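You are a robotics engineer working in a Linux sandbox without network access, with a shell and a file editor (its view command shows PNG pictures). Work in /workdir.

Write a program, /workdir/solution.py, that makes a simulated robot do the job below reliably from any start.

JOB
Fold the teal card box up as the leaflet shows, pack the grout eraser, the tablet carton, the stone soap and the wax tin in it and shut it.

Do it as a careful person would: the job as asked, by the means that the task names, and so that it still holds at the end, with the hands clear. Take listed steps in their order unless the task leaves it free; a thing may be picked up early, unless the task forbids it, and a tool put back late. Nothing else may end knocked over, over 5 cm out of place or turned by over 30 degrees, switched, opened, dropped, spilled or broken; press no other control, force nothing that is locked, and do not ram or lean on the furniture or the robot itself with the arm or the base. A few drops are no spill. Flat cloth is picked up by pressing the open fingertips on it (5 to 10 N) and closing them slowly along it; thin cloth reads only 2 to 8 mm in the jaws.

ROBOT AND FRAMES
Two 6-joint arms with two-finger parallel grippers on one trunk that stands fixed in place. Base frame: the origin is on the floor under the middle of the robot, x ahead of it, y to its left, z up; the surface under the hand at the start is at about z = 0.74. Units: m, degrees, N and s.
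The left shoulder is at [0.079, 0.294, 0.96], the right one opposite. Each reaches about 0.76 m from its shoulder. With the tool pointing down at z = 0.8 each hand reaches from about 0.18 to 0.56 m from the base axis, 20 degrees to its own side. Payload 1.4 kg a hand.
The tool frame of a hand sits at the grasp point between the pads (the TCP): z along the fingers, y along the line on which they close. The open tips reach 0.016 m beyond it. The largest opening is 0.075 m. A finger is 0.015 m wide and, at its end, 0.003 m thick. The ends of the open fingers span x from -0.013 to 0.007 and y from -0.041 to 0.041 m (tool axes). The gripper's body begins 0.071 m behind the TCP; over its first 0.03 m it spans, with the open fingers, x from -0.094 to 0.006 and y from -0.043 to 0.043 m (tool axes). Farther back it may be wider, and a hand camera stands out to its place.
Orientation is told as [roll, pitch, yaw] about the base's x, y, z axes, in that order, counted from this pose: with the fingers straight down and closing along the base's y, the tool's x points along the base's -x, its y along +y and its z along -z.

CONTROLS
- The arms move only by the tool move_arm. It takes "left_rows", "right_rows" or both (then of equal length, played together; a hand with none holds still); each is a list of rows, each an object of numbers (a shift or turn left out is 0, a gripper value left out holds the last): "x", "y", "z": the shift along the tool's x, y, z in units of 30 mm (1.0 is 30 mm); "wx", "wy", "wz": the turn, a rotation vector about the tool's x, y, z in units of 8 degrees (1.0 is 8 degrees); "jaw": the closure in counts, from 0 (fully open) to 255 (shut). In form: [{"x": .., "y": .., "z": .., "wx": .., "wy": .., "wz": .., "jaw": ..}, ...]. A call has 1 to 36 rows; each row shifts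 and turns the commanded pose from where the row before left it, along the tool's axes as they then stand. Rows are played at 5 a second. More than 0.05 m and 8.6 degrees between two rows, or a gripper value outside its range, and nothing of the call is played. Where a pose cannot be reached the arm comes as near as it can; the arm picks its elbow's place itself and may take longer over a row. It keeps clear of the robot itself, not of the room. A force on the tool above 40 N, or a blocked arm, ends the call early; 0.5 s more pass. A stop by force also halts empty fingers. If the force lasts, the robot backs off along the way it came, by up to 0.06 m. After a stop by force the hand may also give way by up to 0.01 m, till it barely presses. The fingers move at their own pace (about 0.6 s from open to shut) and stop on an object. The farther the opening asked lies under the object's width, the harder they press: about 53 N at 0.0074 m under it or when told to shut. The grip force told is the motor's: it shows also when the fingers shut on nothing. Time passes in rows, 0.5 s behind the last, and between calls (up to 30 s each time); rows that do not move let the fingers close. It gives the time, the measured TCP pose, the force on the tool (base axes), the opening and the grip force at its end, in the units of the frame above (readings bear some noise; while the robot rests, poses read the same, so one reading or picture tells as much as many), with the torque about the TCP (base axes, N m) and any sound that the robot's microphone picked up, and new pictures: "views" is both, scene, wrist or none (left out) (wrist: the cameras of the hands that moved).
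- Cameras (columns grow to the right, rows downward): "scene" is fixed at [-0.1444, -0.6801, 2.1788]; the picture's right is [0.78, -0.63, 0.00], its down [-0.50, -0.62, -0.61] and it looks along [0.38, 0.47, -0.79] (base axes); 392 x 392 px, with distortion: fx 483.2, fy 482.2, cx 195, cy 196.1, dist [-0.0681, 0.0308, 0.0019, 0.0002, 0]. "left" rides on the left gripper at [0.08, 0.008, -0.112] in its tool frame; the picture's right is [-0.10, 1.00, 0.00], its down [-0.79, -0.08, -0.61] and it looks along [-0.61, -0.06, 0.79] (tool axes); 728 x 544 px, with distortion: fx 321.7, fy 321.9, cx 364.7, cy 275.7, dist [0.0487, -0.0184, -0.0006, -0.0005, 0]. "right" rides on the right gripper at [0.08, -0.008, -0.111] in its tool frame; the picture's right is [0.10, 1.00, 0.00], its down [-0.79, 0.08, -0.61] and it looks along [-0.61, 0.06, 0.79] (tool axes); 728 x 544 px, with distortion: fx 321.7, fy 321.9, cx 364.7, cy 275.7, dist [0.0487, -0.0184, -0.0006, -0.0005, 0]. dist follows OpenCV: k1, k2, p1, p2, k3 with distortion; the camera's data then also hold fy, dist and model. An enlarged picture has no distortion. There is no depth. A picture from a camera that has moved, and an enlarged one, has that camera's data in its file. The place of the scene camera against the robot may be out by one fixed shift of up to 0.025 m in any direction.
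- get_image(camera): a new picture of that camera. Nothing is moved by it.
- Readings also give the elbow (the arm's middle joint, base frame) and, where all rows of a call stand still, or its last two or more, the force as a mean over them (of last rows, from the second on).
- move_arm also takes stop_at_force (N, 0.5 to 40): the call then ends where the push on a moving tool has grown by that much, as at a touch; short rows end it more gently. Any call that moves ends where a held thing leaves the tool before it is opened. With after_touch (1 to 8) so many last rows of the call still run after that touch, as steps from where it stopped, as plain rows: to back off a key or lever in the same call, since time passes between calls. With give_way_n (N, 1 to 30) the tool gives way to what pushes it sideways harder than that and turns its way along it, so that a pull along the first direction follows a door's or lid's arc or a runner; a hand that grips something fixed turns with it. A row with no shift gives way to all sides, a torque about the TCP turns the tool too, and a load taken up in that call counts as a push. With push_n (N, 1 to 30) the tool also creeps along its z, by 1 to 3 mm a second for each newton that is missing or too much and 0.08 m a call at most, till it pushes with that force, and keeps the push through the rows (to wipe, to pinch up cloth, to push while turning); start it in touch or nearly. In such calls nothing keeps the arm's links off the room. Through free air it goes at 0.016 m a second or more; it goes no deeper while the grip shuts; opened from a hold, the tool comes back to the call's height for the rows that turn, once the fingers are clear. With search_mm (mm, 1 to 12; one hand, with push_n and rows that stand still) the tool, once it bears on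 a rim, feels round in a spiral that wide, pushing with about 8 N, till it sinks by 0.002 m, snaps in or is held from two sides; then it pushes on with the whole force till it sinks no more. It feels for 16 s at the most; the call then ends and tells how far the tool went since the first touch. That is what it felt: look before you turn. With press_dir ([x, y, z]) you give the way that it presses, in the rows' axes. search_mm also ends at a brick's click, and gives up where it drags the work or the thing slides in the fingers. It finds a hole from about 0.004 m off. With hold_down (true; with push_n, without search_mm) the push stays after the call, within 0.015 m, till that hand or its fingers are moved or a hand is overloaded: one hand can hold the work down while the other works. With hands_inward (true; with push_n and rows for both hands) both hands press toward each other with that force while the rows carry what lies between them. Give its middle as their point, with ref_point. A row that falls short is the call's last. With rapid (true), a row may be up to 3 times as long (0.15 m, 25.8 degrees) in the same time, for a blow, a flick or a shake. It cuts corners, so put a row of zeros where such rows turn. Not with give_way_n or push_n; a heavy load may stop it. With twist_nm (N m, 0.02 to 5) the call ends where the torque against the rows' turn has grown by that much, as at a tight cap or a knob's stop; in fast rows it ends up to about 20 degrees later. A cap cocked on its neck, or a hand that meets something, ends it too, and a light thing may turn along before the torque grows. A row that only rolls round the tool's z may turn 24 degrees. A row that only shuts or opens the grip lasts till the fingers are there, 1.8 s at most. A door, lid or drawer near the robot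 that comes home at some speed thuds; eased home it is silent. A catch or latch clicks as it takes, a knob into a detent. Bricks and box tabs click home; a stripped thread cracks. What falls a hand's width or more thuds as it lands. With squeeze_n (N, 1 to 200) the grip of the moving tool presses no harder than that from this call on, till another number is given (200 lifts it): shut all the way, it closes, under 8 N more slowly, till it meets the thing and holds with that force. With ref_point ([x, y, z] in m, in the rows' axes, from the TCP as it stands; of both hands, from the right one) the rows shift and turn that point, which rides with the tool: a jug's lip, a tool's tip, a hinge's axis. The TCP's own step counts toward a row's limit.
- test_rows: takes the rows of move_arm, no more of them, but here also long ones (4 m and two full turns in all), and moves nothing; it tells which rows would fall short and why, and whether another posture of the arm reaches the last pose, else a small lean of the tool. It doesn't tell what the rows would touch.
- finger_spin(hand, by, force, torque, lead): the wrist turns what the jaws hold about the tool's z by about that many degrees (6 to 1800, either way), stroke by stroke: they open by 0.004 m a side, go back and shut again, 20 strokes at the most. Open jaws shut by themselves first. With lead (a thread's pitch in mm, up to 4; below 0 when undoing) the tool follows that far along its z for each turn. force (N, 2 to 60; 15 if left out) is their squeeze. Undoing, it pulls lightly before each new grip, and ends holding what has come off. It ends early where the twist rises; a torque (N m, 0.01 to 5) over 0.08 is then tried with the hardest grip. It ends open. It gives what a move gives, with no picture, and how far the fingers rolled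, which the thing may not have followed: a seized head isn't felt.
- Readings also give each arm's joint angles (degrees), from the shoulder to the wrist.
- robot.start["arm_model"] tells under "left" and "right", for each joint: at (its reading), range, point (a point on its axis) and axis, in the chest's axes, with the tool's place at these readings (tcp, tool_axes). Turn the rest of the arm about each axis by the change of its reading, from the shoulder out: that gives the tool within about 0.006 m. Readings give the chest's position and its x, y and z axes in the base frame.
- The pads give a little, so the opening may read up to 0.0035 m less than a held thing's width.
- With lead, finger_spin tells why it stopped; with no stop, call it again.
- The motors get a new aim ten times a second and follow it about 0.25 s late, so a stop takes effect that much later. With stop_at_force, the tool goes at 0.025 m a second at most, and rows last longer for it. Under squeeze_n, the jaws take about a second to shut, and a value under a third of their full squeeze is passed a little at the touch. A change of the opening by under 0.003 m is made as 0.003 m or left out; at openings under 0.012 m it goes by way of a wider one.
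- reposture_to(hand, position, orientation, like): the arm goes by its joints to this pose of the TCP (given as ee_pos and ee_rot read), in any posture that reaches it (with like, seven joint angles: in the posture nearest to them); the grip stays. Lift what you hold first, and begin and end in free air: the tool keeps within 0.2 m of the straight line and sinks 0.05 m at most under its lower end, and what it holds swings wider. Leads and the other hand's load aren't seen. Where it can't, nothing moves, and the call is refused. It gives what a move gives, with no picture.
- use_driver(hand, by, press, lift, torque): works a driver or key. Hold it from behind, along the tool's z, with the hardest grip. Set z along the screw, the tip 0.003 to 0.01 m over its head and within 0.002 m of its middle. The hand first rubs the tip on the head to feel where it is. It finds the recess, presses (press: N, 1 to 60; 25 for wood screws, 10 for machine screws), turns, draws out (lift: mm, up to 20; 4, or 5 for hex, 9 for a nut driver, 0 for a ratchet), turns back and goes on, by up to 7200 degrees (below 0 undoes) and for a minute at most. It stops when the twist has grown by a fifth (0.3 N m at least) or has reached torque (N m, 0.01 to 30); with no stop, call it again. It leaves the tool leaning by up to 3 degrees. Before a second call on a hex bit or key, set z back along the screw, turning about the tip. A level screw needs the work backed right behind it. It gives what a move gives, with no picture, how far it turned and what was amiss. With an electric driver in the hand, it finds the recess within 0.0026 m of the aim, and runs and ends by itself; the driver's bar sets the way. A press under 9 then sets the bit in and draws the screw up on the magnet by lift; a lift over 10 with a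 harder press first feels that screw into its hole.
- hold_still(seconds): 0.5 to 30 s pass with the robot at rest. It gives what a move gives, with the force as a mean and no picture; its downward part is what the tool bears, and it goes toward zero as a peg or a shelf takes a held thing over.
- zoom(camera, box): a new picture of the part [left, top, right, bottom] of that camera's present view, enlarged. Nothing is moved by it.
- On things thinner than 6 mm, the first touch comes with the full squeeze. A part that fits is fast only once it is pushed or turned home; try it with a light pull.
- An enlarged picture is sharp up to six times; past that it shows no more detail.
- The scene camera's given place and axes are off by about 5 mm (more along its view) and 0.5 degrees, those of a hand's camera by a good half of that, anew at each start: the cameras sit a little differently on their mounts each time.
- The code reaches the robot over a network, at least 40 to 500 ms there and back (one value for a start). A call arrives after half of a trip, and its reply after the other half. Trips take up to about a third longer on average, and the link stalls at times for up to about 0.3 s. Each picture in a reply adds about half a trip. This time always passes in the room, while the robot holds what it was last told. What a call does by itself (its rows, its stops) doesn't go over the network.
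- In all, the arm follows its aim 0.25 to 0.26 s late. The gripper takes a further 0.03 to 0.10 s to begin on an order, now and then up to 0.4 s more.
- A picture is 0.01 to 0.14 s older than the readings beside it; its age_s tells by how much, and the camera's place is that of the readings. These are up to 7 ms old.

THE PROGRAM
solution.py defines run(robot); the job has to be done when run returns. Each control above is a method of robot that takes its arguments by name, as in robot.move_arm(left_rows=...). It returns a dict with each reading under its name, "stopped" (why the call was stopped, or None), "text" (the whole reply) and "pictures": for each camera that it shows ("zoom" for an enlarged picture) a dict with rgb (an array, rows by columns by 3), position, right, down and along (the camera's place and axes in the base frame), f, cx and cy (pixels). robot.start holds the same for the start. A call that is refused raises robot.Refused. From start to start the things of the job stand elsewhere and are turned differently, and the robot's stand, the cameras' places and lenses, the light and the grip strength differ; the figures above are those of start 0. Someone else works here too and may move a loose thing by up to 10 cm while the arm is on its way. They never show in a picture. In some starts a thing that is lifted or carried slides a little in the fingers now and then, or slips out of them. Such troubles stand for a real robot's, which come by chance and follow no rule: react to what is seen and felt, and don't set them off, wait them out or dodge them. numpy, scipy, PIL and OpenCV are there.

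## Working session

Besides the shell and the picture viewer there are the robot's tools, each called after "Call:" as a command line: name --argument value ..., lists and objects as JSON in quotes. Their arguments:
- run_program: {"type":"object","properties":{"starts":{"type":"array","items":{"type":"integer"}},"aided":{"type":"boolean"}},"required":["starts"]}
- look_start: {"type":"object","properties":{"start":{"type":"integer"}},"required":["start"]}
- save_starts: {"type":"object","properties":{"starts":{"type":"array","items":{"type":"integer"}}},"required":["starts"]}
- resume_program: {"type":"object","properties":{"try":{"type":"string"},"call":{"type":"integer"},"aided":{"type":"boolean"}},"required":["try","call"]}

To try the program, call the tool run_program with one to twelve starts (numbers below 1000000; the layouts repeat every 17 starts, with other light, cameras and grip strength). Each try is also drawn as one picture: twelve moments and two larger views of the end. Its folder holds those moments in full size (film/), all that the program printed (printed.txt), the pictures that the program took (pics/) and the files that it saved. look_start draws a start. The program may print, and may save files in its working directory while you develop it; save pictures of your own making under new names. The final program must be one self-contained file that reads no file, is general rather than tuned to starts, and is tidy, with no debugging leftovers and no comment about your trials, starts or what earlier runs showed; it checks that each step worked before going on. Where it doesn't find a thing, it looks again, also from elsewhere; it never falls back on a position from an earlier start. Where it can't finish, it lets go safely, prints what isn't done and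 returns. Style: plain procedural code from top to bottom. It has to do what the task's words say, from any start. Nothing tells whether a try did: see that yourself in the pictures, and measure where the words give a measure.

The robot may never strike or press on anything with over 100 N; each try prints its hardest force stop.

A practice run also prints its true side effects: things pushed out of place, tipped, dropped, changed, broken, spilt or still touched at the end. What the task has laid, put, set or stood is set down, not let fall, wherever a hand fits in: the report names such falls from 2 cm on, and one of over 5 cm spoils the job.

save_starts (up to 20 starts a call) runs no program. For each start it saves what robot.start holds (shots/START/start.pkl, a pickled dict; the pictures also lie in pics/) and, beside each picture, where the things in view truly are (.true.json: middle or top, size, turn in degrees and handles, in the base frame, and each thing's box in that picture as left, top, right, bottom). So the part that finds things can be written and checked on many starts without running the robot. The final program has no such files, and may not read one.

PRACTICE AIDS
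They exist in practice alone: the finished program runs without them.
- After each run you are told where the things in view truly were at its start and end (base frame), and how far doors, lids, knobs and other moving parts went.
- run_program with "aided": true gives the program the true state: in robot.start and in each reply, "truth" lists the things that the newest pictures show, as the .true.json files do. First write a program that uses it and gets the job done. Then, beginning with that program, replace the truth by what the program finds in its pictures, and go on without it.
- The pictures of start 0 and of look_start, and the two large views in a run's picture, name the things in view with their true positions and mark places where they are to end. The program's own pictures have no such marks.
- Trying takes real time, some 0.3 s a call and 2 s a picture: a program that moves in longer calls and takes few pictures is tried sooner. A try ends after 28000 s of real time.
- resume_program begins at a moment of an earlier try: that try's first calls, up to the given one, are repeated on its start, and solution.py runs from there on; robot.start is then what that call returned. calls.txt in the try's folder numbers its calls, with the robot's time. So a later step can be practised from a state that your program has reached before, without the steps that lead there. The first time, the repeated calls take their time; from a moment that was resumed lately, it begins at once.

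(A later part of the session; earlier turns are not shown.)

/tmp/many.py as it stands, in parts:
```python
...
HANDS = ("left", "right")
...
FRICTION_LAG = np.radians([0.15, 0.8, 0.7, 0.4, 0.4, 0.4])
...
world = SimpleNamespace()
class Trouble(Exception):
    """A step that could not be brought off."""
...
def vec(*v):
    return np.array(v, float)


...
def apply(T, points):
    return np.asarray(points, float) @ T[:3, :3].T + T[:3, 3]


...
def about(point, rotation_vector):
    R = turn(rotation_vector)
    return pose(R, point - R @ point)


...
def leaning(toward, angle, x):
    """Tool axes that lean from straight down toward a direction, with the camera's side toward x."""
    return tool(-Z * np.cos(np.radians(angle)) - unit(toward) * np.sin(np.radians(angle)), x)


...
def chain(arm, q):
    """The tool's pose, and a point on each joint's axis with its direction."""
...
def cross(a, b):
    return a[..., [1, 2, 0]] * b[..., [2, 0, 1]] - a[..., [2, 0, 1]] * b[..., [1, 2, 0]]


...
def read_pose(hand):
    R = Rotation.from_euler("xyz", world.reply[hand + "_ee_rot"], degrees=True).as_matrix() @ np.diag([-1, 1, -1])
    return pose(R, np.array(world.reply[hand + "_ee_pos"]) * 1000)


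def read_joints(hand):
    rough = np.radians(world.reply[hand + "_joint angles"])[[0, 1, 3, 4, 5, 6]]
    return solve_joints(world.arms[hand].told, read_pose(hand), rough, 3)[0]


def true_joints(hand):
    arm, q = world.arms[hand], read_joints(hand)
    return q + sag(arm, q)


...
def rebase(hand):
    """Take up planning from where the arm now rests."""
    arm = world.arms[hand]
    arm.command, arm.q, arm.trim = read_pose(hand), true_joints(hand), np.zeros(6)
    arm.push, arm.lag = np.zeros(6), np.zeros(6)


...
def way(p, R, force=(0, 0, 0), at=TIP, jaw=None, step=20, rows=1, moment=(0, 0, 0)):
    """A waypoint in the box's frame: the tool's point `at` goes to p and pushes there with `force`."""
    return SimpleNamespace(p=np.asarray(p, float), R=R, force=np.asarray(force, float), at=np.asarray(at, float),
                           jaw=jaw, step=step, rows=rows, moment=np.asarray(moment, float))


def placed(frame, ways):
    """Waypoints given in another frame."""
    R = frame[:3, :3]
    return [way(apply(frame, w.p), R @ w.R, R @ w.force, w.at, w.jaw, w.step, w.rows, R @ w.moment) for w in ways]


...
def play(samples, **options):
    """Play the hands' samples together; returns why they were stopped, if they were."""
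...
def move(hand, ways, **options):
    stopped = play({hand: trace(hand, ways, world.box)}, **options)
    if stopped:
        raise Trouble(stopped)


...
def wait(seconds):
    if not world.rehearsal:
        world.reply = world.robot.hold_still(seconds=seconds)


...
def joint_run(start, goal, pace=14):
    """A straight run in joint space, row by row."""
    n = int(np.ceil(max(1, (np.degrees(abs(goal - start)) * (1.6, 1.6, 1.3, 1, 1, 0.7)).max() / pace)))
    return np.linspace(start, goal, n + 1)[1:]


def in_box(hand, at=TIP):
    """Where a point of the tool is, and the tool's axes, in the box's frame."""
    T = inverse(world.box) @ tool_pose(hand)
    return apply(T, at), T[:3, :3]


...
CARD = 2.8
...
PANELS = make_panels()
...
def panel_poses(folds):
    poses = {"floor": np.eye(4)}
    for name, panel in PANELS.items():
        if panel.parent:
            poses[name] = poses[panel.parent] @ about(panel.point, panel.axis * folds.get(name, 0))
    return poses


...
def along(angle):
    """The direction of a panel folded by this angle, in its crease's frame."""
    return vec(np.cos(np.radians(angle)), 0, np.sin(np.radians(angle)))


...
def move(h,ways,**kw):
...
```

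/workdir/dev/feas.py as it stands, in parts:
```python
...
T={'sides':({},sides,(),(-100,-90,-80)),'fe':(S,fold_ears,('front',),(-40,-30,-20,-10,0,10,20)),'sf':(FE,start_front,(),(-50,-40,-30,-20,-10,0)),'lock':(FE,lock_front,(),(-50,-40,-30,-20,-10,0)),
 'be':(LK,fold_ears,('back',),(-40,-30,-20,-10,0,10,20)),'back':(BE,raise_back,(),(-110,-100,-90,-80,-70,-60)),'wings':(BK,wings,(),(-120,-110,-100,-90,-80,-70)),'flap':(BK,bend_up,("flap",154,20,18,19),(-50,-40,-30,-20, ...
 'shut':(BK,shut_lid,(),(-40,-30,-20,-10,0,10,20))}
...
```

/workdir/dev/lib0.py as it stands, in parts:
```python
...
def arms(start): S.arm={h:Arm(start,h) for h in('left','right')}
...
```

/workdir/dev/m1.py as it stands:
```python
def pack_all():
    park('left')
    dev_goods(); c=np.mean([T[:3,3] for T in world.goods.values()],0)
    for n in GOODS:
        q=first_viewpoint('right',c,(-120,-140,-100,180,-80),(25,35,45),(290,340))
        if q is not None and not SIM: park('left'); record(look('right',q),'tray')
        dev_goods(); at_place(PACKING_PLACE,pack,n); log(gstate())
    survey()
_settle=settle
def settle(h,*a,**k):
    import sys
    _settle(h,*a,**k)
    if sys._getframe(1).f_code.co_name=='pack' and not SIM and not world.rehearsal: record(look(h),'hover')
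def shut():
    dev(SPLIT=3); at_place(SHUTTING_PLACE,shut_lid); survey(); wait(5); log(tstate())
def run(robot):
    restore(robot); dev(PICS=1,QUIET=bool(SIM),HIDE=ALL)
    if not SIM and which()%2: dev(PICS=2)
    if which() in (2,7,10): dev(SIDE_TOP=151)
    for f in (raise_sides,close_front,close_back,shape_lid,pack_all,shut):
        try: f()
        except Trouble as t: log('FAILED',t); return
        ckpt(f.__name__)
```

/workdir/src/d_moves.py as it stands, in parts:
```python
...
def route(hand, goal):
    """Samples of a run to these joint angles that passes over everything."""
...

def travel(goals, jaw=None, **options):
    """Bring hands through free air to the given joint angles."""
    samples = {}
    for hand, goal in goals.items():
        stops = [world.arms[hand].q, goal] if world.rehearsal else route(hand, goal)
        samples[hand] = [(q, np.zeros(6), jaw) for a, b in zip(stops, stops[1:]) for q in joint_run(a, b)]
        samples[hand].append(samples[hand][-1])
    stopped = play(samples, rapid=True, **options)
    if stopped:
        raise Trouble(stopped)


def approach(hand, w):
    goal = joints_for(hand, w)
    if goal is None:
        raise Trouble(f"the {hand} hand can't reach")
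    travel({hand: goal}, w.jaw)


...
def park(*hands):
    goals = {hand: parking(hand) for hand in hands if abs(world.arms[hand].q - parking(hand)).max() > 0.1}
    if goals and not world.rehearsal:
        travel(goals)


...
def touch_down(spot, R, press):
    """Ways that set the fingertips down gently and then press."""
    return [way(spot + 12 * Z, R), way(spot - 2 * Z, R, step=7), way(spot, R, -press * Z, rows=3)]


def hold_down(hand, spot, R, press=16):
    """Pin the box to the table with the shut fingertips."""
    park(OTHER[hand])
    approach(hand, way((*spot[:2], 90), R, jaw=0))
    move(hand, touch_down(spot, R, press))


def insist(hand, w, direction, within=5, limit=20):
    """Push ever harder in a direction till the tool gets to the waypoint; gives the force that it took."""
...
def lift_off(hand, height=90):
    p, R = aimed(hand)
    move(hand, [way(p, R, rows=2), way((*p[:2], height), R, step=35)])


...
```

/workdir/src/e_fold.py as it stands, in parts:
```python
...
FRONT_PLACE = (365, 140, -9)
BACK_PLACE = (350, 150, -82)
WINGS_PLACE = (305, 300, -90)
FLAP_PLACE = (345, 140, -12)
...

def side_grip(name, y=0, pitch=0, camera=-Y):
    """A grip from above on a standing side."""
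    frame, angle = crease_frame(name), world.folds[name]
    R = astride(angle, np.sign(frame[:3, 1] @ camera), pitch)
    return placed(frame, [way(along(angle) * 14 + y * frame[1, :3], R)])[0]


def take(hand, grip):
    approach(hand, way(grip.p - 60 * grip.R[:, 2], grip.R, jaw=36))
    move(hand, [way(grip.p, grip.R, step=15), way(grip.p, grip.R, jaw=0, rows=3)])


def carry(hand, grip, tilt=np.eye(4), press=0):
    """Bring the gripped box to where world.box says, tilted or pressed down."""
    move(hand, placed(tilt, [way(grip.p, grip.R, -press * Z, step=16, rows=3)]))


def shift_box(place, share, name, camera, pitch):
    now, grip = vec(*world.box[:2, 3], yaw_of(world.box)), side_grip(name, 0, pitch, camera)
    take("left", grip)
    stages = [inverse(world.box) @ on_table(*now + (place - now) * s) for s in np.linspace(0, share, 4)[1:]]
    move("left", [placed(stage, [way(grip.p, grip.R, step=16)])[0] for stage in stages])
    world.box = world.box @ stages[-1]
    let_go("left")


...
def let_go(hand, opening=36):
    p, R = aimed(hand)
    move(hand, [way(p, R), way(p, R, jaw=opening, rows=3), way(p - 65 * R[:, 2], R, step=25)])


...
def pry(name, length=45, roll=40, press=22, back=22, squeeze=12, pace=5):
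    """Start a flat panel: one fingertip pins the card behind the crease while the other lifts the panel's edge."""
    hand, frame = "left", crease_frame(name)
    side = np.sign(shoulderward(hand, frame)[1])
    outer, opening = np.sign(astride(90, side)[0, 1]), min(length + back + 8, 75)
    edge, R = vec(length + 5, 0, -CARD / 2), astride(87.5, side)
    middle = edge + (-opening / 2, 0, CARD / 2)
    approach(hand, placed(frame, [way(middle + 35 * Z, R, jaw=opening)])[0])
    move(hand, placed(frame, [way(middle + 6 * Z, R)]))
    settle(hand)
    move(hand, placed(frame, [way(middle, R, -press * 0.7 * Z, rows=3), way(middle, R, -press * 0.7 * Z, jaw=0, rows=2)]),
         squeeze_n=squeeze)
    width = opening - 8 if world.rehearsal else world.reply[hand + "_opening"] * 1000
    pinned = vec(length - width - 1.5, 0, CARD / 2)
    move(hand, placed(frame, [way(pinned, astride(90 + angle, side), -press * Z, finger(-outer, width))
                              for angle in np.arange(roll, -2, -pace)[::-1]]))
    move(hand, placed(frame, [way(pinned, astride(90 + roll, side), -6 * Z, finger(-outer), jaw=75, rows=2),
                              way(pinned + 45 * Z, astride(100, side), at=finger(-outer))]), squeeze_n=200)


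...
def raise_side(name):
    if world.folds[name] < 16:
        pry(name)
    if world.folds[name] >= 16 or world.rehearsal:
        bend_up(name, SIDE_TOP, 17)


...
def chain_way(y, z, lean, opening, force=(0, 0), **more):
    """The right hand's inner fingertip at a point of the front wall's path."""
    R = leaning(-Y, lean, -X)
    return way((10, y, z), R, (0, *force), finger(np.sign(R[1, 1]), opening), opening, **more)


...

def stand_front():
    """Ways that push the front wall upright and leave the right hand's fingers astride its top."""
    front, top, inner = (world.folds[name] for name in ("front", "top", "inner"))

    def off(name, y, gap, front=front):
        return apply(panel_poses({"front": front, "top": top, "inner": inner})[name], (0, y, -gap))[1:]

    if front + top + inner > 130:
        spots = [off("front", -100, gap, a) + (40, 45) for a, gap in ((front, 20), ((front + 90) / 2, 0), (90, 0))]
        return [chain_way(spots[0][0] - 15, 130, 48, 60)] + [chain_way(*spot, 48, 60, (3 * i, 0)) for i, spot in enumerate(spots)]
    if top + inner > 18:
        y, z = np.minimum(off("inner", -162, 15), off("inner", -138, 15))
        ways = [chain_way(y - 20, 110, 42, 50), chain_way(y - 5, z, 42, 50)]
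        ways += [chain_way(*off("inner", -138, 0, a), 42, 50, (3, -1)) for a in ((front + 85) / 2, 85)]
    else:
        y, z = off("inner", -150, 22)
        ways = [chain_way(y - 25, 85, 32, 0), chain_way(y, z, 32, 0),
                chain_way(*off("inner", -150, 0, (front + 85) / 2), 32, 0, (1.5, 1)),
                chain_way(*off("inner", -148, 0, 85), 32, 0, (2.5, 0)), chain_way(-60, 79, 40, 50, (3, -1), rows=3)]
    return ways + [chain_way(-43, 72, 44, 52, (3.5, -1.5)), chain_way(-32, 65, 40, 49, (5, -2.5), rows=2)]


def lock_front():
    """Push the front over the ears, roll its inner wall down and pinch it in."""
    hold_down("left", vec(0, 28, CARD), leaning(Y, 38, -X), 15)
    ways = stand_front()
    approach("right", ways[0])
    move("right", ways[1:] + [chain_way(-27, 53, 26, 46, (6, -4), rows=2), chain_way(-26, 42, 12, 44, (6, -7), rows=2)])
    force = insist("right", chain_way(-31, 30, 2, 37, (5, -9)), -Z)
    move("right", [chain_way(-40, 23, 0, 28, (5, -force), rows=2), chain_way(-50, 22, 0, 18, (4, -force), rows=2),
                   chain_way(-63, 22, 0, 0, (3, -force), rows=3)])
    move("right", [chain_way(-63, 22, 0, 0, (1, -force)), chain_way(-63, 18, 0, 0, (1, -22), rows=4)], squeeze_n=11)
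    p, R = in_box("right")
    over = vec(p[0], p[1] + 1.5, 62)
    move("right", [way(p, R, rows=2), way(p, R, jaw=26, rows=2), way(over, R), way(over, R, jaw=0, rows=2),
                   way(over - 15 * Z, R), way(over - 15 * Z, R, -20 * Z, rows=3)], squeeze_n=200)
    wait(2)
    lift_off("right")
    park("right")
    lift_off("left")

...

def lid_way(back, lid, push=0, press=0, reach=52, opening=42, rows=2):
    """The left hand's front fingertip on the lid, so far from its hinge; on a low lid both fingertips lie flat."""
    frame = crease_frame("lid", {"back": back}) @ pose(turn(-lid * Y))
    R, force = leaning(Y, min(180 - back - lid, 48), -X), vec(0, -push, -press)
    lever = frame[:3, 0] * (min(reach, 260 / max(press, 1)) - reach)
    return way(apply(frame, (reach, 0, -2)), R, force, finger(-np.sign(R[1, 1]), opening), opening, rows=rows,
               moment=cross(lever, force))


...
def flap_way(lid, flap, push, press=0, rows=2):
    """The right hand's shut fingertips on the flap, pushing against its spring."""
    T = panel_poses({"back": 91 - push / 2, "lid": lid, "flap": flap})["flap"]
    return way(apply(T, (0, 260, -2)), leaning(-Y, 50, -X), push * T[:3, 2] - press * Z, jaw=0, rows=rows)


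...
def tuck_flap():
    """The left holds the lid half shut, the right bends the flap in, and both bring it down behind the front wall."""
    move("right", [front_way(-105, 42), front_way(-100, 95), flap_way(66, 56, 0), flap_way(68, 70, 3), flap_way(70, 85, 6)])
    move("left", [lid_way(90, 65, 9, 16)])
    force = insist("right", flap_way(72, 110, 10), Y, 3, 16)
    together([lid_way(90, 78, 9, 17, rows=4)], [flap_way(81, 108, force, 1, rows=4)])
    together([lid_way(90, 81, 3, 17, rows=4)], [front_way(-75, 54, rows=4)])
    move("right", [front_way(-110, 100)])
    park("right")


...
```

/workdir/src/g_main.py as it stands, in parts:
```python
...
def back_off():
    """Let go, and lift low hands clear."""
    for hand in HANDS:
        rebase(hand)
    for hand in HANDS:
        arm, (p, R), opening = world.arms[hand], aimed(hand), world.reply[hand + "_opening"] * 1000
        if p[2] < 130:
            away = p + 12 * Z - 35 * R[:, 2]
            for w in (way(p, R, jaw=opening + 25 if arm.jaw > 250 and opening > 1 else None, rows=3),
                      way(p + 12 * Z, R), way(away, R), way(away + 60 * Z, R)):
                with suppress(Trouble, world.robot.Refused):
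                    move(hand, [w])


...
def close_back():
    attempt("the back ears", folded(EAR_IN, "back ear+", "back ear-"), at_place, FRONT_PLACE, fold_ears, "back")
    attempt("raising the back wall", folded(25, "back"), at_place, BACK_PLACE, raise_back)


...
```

```bash
cd /workdir; cp -r src /tmp/src_040; python3 - <<'E'
import re
def sub(f,a,b):
    s=open(f).read(); assert s.count(a)==1,(f,a,s.count(a)); open(f,'w').write(s.replace(a,b))
def between(f,a,b,new):
    s=open(f).read(); i=s.index(a); j=s.index(b,i); open(f,'w').write(s[:i]+new+s[j:])
D='src/d_moves.py'; E='src/e_fold.py'; G='src/g_main.py'
between(D,'def travel(','def approach(','''def travel(goals, jaw=None):
    """Bring hands through free air to the given joint angles; an arm whose aim has slipped is sent again."""
    for _ in range(2):
        samples = {}
        for hand, goal in goals.items():
            stops = [world.arms[hand].q, goal] if world.rehearsal else route(hand, goal)
            samples[hand] = [(q, np.zeros(6), jaw) for a, b in zip(stops, stops[1:]) for q in joint_run(a, b)]
            samples[hand].append(samples[hand][-1])
        stopped = play(samples, rapid=True)
        if stopped:
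            raise Trouble(stopped)
        astray = [hand for hand in goals if np.linalg.norm((read_pose(hand) - world.arms[hand].command)[:3, 3]) > 25]
        if world.rehearsal or not astray:
            return
        for hand in astray:
            arm = world.arms[hand]
            arm.command, arm.q = chain(arm.told, read_joints(hand) + arm.lag * FRICTION_LAG)[0], true_joints(hand)


''')
sub(D,'def hold_down(hand, spot, R, press=16):','def hold_down(hand, spot, R, press=13):')
sub(E,'''def side_grip(name, y=0, pitch=0, camera=-Y):''','''def side_grip(name, y=0, pitch=0, camera=-Y, height=14):''')
sub(E,'along(angle) * 14 + y','along(angle) * height + y')
sub(E,'side_grip(name, 0, pitch, camera)','side_grip(name, 0, pitch, camera, 27)')
sub(E,'''    move(hand, placed(frame, [way(middle, R, -press * 0.7 * Z, rows=3), way(middle, R, -press * 0.7 * Z, jaw=0, rows=2)]),
         squeeze_n=squeeze)''','''    move(hand, placed(frame, touch_down(middle, R, press * 0.7)[1:] + [way(middle, R, -press * 0.7 * Z, jaw=0, rows=2)]),
         squeeze_n=squeeze)''')
sub(E,'''        pry(name)
''','''        pry(name, roll=40 if world.folds[name] < 3 else 35)
''')
between(E,'def stand_front(','def lid_way(','''def stand_front():
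    """Ways that push the front wall upright, with the right hand's inner fingertip on the inner wall."""
    front, top, inner = (world.folds[name] for name in ("front", "top", "inner"))

    def off(name, y, gap, front=front):
        return apply(panel_poses({"front": front, "top": top, "inner": inner})[name], (0, y, -gap))[1:]

    if front + top + inner > 130:
        spots = [off("front", -100, gap, a) + (38, 42) for a, gap in ((front, 20), ((front + 90) / 2, 0), (90, 0))]
        return [chain_way(spots[0][0] - 15, 130, 48, 56)] + [chain_way(*spot, 48, 56, (2 * i, 0)) for i, spot in enumerate(spots)]
    y, z = np.minimum(off("inner", -162, 15), off("inner", -143, 13))
    lean = min(40, np.degrees(np.arcsin(min(1, (z - 14) / 52))))
    return ([chain_way(y - 20, 110, lean, 52), chain_way(y - 5, z, lean, 52)]
            + [chain_way(*off("inner", -143, 0, a), 40, 52, (2, 0)) for a in ((front + 88) / 2, 88)])


ROLL_OVER = [(-51, 75, 40, 52, (4, -2)), (-39, 64, 38, 52, (3, -5)), (-34, 49, 30, 52, (1, -7.5)),
             (-34, 32, 22, 46, (0.5, -9))]


def lock_front():
    """Push the front over the ears, roll its inner wall down and pinch it in."""
    hold_down("left", vec(0, 24, CARD), leaning(Y, 38, -X), 15)
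    ways = stand_front()
    approach("right", ways[0])
    move("right", ways[1:] + [chain_way(*stop, rows=2) for stop in ROLL_OVER if stop[1] < ways[-1].p[2]])
    force = insist("right", chain_way(-36, 22, 12, 34, (1, -9)), -Z, 4, 17)
    force = insist("right", chain_way(-43, 15, 3, 25, (2, -force)), -Z, 4, 17)
    move("right", [chain_way(-50, 14, 0, 17, (2, -5), rows=2), chain_way(-63, 14, 0, 0, (1, -2), rows=3)])
    move("right", [chain_way(-63, 14, 0, 0, (1, -4)), chain_way(-63, 10, 0, 0, (1, -18), rows=4)], squeeze_n=10)
    p, R = in_box("right")
    over = vec(p[0], p[1] + 1.5, 64)
    move("right", [way(p, R, -8 * Z, rows=2), way(p, R, -4 * Z, jaw=40, rows=3), way(over, R)], squeeze_n=200)
    move("right", [way(over, R, jaw=0, rows=2)] + touch_down(over - 16 * Z, R, 17)[1:])
    wait(2)
    lift_off("right")
    park("right")
    lift_off("left")


def back_way(radius, slope, force=0):
    """The left hand's shut fingertips behind the lid, so far from the back wall's foot and at this slope."""
    out = vec(0, *along(slope)[::2])
    return way(PANELS["back"].point + radius * out, leaning(Y, 48, -X), force * cross(X, out), jaw=0)


def raise_back(pitch):
    """The right hand tips the box up so that the left can get under the lid and raise the back wall."""
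    grip, tilt = side_grip("side+", -18, pitch), about(vec(0, -66.5, 0), 8 * X)
    park("left")
    take("right", grip)
    carry("right", grip, tilt)
    approach("left", back_way(250, 14))
    move("left", [back_way(235, 5), back_way(188, 6)])
    carry("right", grip, press=10)
    move("left", [back_way(*stop) for stop in ((186, 25, 0.5), (178, 45, 1), (152, 60, 1.5), (122, 71, 2), (98, 82, 2.5),
                                               (95, 91, 3.5))])
    move("left", [back_way(*stop) for stop in ((115, 74), (155, 58), (200, 36), (245, 32))])
    park("left")
    carry("right", grip)
    let_go("right")


''')
sub(E,'flap_way(72, 110, 10), Y, 3, 16)','flap_way(72, 110, 6.5), Y, 3, 14)')
sub(G,'''    for hand in HANDS:
        rebase(hand)
    for hand in HANDS:
        arm, (p, R)''','''    for hand in HANDS:
        arm, (p, R)''')
sub(G,'move(hand, [w])','move(hand, [w], squeeze_n=200)')
sub(G,'''at_place, BACK_PLACE, raise_back)''','''at_place, FRONT_PLACE, choose, raise_back, [(15,), (25,), (35,)])''')
sub(E,'BACK_PLACE = (350, 150, -82)\n','')
E
sed -i "s/'back':(BE,raise_back,(),(-110,-100,-90,-80,-70,-60))/'back':(BE,choose,(raise_back,[(15,),(25,),(35,)]),(-50,-40,-30,-20,-10,0,10))/" dev/feas.py
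dev/mk.sh dev/m1.py; timeout 300 python3 dev/feas.py back lock; cat dev/n5.py dev/n6.py
```

```text
back x [290, 310, 330, 350, 370, 390, 410, 430, 450] yaw (-50, -40, -30, -20, -10, 0, 10)
 380 ......... ......... ......... ......... ......... ......... .........
 340 ......... ......... ......... ......... ......... ......... .........
 300 ......... ......... ......... ......... ......... ......... .........
 260 ......... ......... ......... ......... ......... ......... .........
 220 ......... ......... ......... ......... ......... ......... .........
 180 ......... ......... ......... ......... ......... ......... .........
 140 ......... ......... ......... ......... ......... ......... ....#....
 100 ......... ......... ......... ......... ......... ooooo.... ....##...
19 s
lock x [290, 310, 330, 350, 370, 390, 410, 430, 450] yaw (-50, -40, -30, -20, -10, 0)
 380 ......... ......... ......... ......... ......... .........
 340 ......... ......... ......... ......... ......... .........
 300 ......... ......... ......... ......... ......... .........
 260 ......... ......... ......... ......... ......... .........
 220 ......... ......... ......... ......... ......... .........
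 180 ......... ......... ......... ......... ......... .........
 140 ......... ......... ......... ......... ......... .........
 100 ......... ......... ......... ......... ......... o........
6 s
import os
def run(robot):
    restore(robot); dev(SPLIT=1,QUIET=not os.environ.get('V'),HIDE=('side+','side-','front ear+','front ear-'),VIEW=dict(eye=(1,-.15,.25),at=(0,-50,50),span=230))
    e=eval(os.environ.get('ERR','0,0,0,0')); world.box=world.box@pose(turn(e[3]*Z),e[:3]); safe(lock_front); wait(3); log(tstate())
def run(robot):
    restore(robot); dev(PICS=0,QUIET=0,SPLIT=1,HIDE=ALL,VIEW=dict(eye=(-1,-.3,.25),at=(0,100,45),span=400))
    raise_back()
```

```bash
cd /workdir && ls -la . src dev | head -120 && wc -l src/*.py dev/devlib.py dev/m1.py
```

```text
.:
total 104
drwxr-xr-x 10 agent agent  4096 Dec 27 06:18 .
drwxr-xr-x 22 root  root   4096 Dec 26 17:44 ..
drwx------  3 agent agent  4096 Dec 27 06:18 .config
drwxr-xr-x  2 agent agent  4096 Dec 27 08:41 __pycache__
drwxr-xr-x  2 agent agent  4096 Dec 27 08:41 dev
drwxr-xr-x  2 agent agent  4096 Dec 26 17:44 pics
drwxr-xr-x 69 agent agent  4096 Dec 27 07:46 runs
drwxr-xr-x 19 agent agent  4096 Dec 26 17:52 shots
-rw-r--r--  1 agent agent 61936 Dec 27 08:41 solution.py
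drwxr-xr-x  2 agent agent  4096 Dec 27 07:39 src
drwxr-xr-x  3 agent agent  4096 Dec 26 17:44 start0

dev:
total 32688
drwxr-xr-x  2 agent agent     4096 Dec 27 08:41 .
drwxr-xr-x 10 agent agent     4096 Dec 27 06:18 ..
-rw-r--r--  1 agent agent     2817 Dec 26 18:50 cal1.py
-rw-r--r--  1 agent agent      512 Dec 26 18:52 cal2.py
-rw-r--r--  1 agent agent     1811 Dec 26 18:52 cal3.py
-rw-r--r--  1 agent agent     2071 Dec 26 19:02 cal4.py
-rw-r--r--  1 agent agent     8414 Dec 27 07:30 devlib.py
-rw-r--r--  1 agent agent      987 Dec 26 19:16 dry.py
-rw-r--r--  1 agent agent     1364 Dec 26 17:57 e1.py
-rw-r--r--  1 agent agent     1537 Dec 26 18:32 e10.py
-rw-r--r--  1 agent agent     1224 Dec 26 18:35 e11.py
-rw-r--r--  1 agent agent     1591 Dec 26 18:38 e12.py
-rw-r--r--  1 agent agent     1154 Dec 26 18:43 e13.py
-rw-r--r--  1 agent agent      584 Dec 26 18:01 e2.py
-rw-r--r--  1 agent agent      861 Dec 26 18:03 e3.py
-rw-r--r--  1 agent agent      658 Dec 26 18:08 e4.py
-rw-r--r--  1 agent agent      817 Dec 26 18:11 e5.py
-rw-r--r--  1 agent agent     1092 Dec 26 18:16 e6.py
-rw-r--r--  1 agent agent     1097 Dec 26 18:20 e7.py
-rw-r--r--  1 agent agent     1218 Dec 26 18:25 e8.py
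-rw-r--r--  1 agent agent     1549 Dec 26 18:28 e9.py
-rw-r--r--  1 agent agent      456 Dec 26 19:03 f1.py
-rw-r--r--  1 agent agent     1254 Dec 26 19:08 f2.py
-rw-r--r--  1 agent agent     1540 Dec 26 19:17 f3.py
-rw-r--r--  1 agent agent      538 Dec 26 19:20 f4.py
-rw-r--r--  1 agent agent     1365 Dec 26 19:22 f5.py
-rw-r--r--  1 agent agent     1358 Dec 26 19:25 f6.py
-rw-r--r--  1 agent agent     1499 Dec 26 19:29 f7.py
-rw-r--r--  1 agent agent     1525 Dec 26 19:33 f8.py
-rw-r--r--  1 agent agent     1555 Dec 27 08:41 feas.py
-rw-r--r--  1 agent agent     3920 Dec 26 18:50 fit0.py
-rw-r--r--  1 agent agent  1450028 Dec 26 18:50 fits.pkl
-rw-r--r--  1 agent agent     2273 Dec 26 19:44 g1.py
-rw-r--r--  1 agent agent     1975 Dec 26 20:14 g2.py
-rw-r--r--  1 agent agent      926 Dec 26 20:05 g3.py
-rw-r--r--  1 agent agent      787 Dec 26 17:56 geo.py
-rw-r--r--  1 agent agent      895 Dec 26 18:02 gs.py
-rw-r--r--  1 agent agent      682 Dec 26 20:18 h1.py
-rw-r--r--  1 agent agent      452 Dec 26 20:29 i1.py
-rw-r--r--  1 agent agent       96 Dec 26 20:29 i2.py
-rw-r--r--  1 agent agent      903 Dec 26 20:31 i3.py
-rw-r--r--  1 agent agent     1473 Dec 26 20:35 i4.py
-rw-r--r--  1 agent agent      687 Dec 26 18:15 idk.py
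-rw-r--r--  1 agent agent     1002 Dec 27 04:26 j1.py
-rw-r--r--  1 agent agent      273 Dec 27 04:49 k1.py
-rw-r--r--  1 agent agent      282 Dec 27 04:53 k2.py
-rw-r--r--  1 agent agent      722 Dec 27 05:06 k3.py
-rw-r--r--  1 agent agent      220 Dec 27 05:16 k4.py
-rw-r--r--  1 agent agent      200 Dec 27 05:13 k5.py
-rw-r--r--  1 agent agent     1540 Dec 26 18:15 kin.py
-rw-r--r--  1 agent agent       88 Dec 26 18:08 last.sh
-rw-r--r--  1 agent agent     1291 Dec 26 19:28 lay.py
-rw-r--r--  1 agent agent      929 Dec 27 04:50 lay2.py
-rw-r--r--  1 agent agent      751 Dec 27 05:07 laydata.py
-rw-r--r--  1 agent agent  1307631 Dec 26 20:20 layouts.png
-rw-r--r--  1 agent agent     8262 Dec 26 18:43 lib0.py
-rwxr-xr-x  1 agent agent      213 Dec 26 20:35 logs.sh
-rw-r--r--  1 agent agent      475 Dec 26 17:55 m.py
-rw-r--r--  1 agent agent      169 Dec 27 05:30 m0.py
-rw-r--r--  1 agent agent      980 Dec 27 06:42 m1.py
-rwxr-xr-x  1 agent agent      371 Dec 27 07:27 many.sh
-rwxr-xr-x  1 agent agent      112 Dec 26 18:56 mk.sh
-rw-r--r--  1 agent agent      649 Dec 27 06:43 mlib.py
-rw-r--r--  1 agent agent     1015 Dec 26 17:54 mont.py
-rw-r--r--  1 agent agent     1189 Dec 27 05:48 n1.py
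-rw-r--r--  1 agent agent      948 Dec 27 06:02 n2.py
-rw-r--r--  1 agent agent      236 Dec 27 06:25 n3.py
-rw-r--r--  1 agent agent      191 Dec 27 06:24 n4.py
-rw-r--r--  1 agent agent      321 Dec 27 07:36 n5.py
-rw-r--r--  1 agent agent      141 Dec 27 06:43 n6.py
-rw-r--r--  1 agent agent      211 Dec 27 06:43 n7.py
-rw-r--r--  1 agent agent      637 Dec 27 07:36 n8.py
-rw-r--r--  1 agent agent   398880 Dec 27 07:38 o.png
-rw-r--r--  1 agent agent  1196107 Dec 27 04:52 o2.png
-rw-r--r--  1 agent agent 25312128 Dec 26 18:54 ortho.npy
-rw-r--r--  1 agent agent     1630 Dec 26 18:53 ortho.py
-rw-r--r--  1 agent agent      986 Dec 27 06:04 probe1.py
-rw-r--r--  1 agent agent     1038 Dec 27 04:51 reach.py
-rw-r--r--  1 agent agent     1442 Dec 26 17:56 rect.py
-rwxr-xr-x  1 agent agent      295 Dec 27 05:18 rep.sh
-rw-r--r--  1 agent agent      423 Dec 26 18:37 rs.py
-rw-r--r--  1 agent agent  3443891 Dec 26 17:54 scenes.png
-rw-r--r--  1 agent agent    14729 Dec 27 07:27 sim.py
-rw-r--r--  1 agent agent      745 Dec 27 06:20 why.py

src:
total 76
drwxr-xr-x  2 agent agent  4096 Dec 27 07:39 .
drwxr-xr-x 10 agent agent  4096 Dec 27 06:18 ..
-rw-r--r--  1 agent agent 12303 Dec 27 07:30 a_core.py
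-rw-r--r--  1 agent agent  4744 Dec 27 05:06 b_box.py
-rw-r--r--  1 agent agent  4816 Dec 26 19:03 c_vision.py
-rw-r--r--  1 agent agent  8473 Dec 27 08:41 d_moves.py
-rw-r--r--  1 agent agent 16340 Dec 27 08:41 e_fold.py
-rw-r--r--  1 agent agent  2773 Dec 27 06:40 f_pack.py
-rw-r--r--  1 agent agent  3093 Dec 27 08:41 g_main.py
  321 src/a_core.py
   97 src/b_box.py
   95 src/c_vision.py
  197 src/d_moves.py
  326 src/e_fold.py
   57 src/f_pack.py
   77 src/g_main.py
  127 dev/devlib.py
   23 dev/m1.py
 1320 total
```

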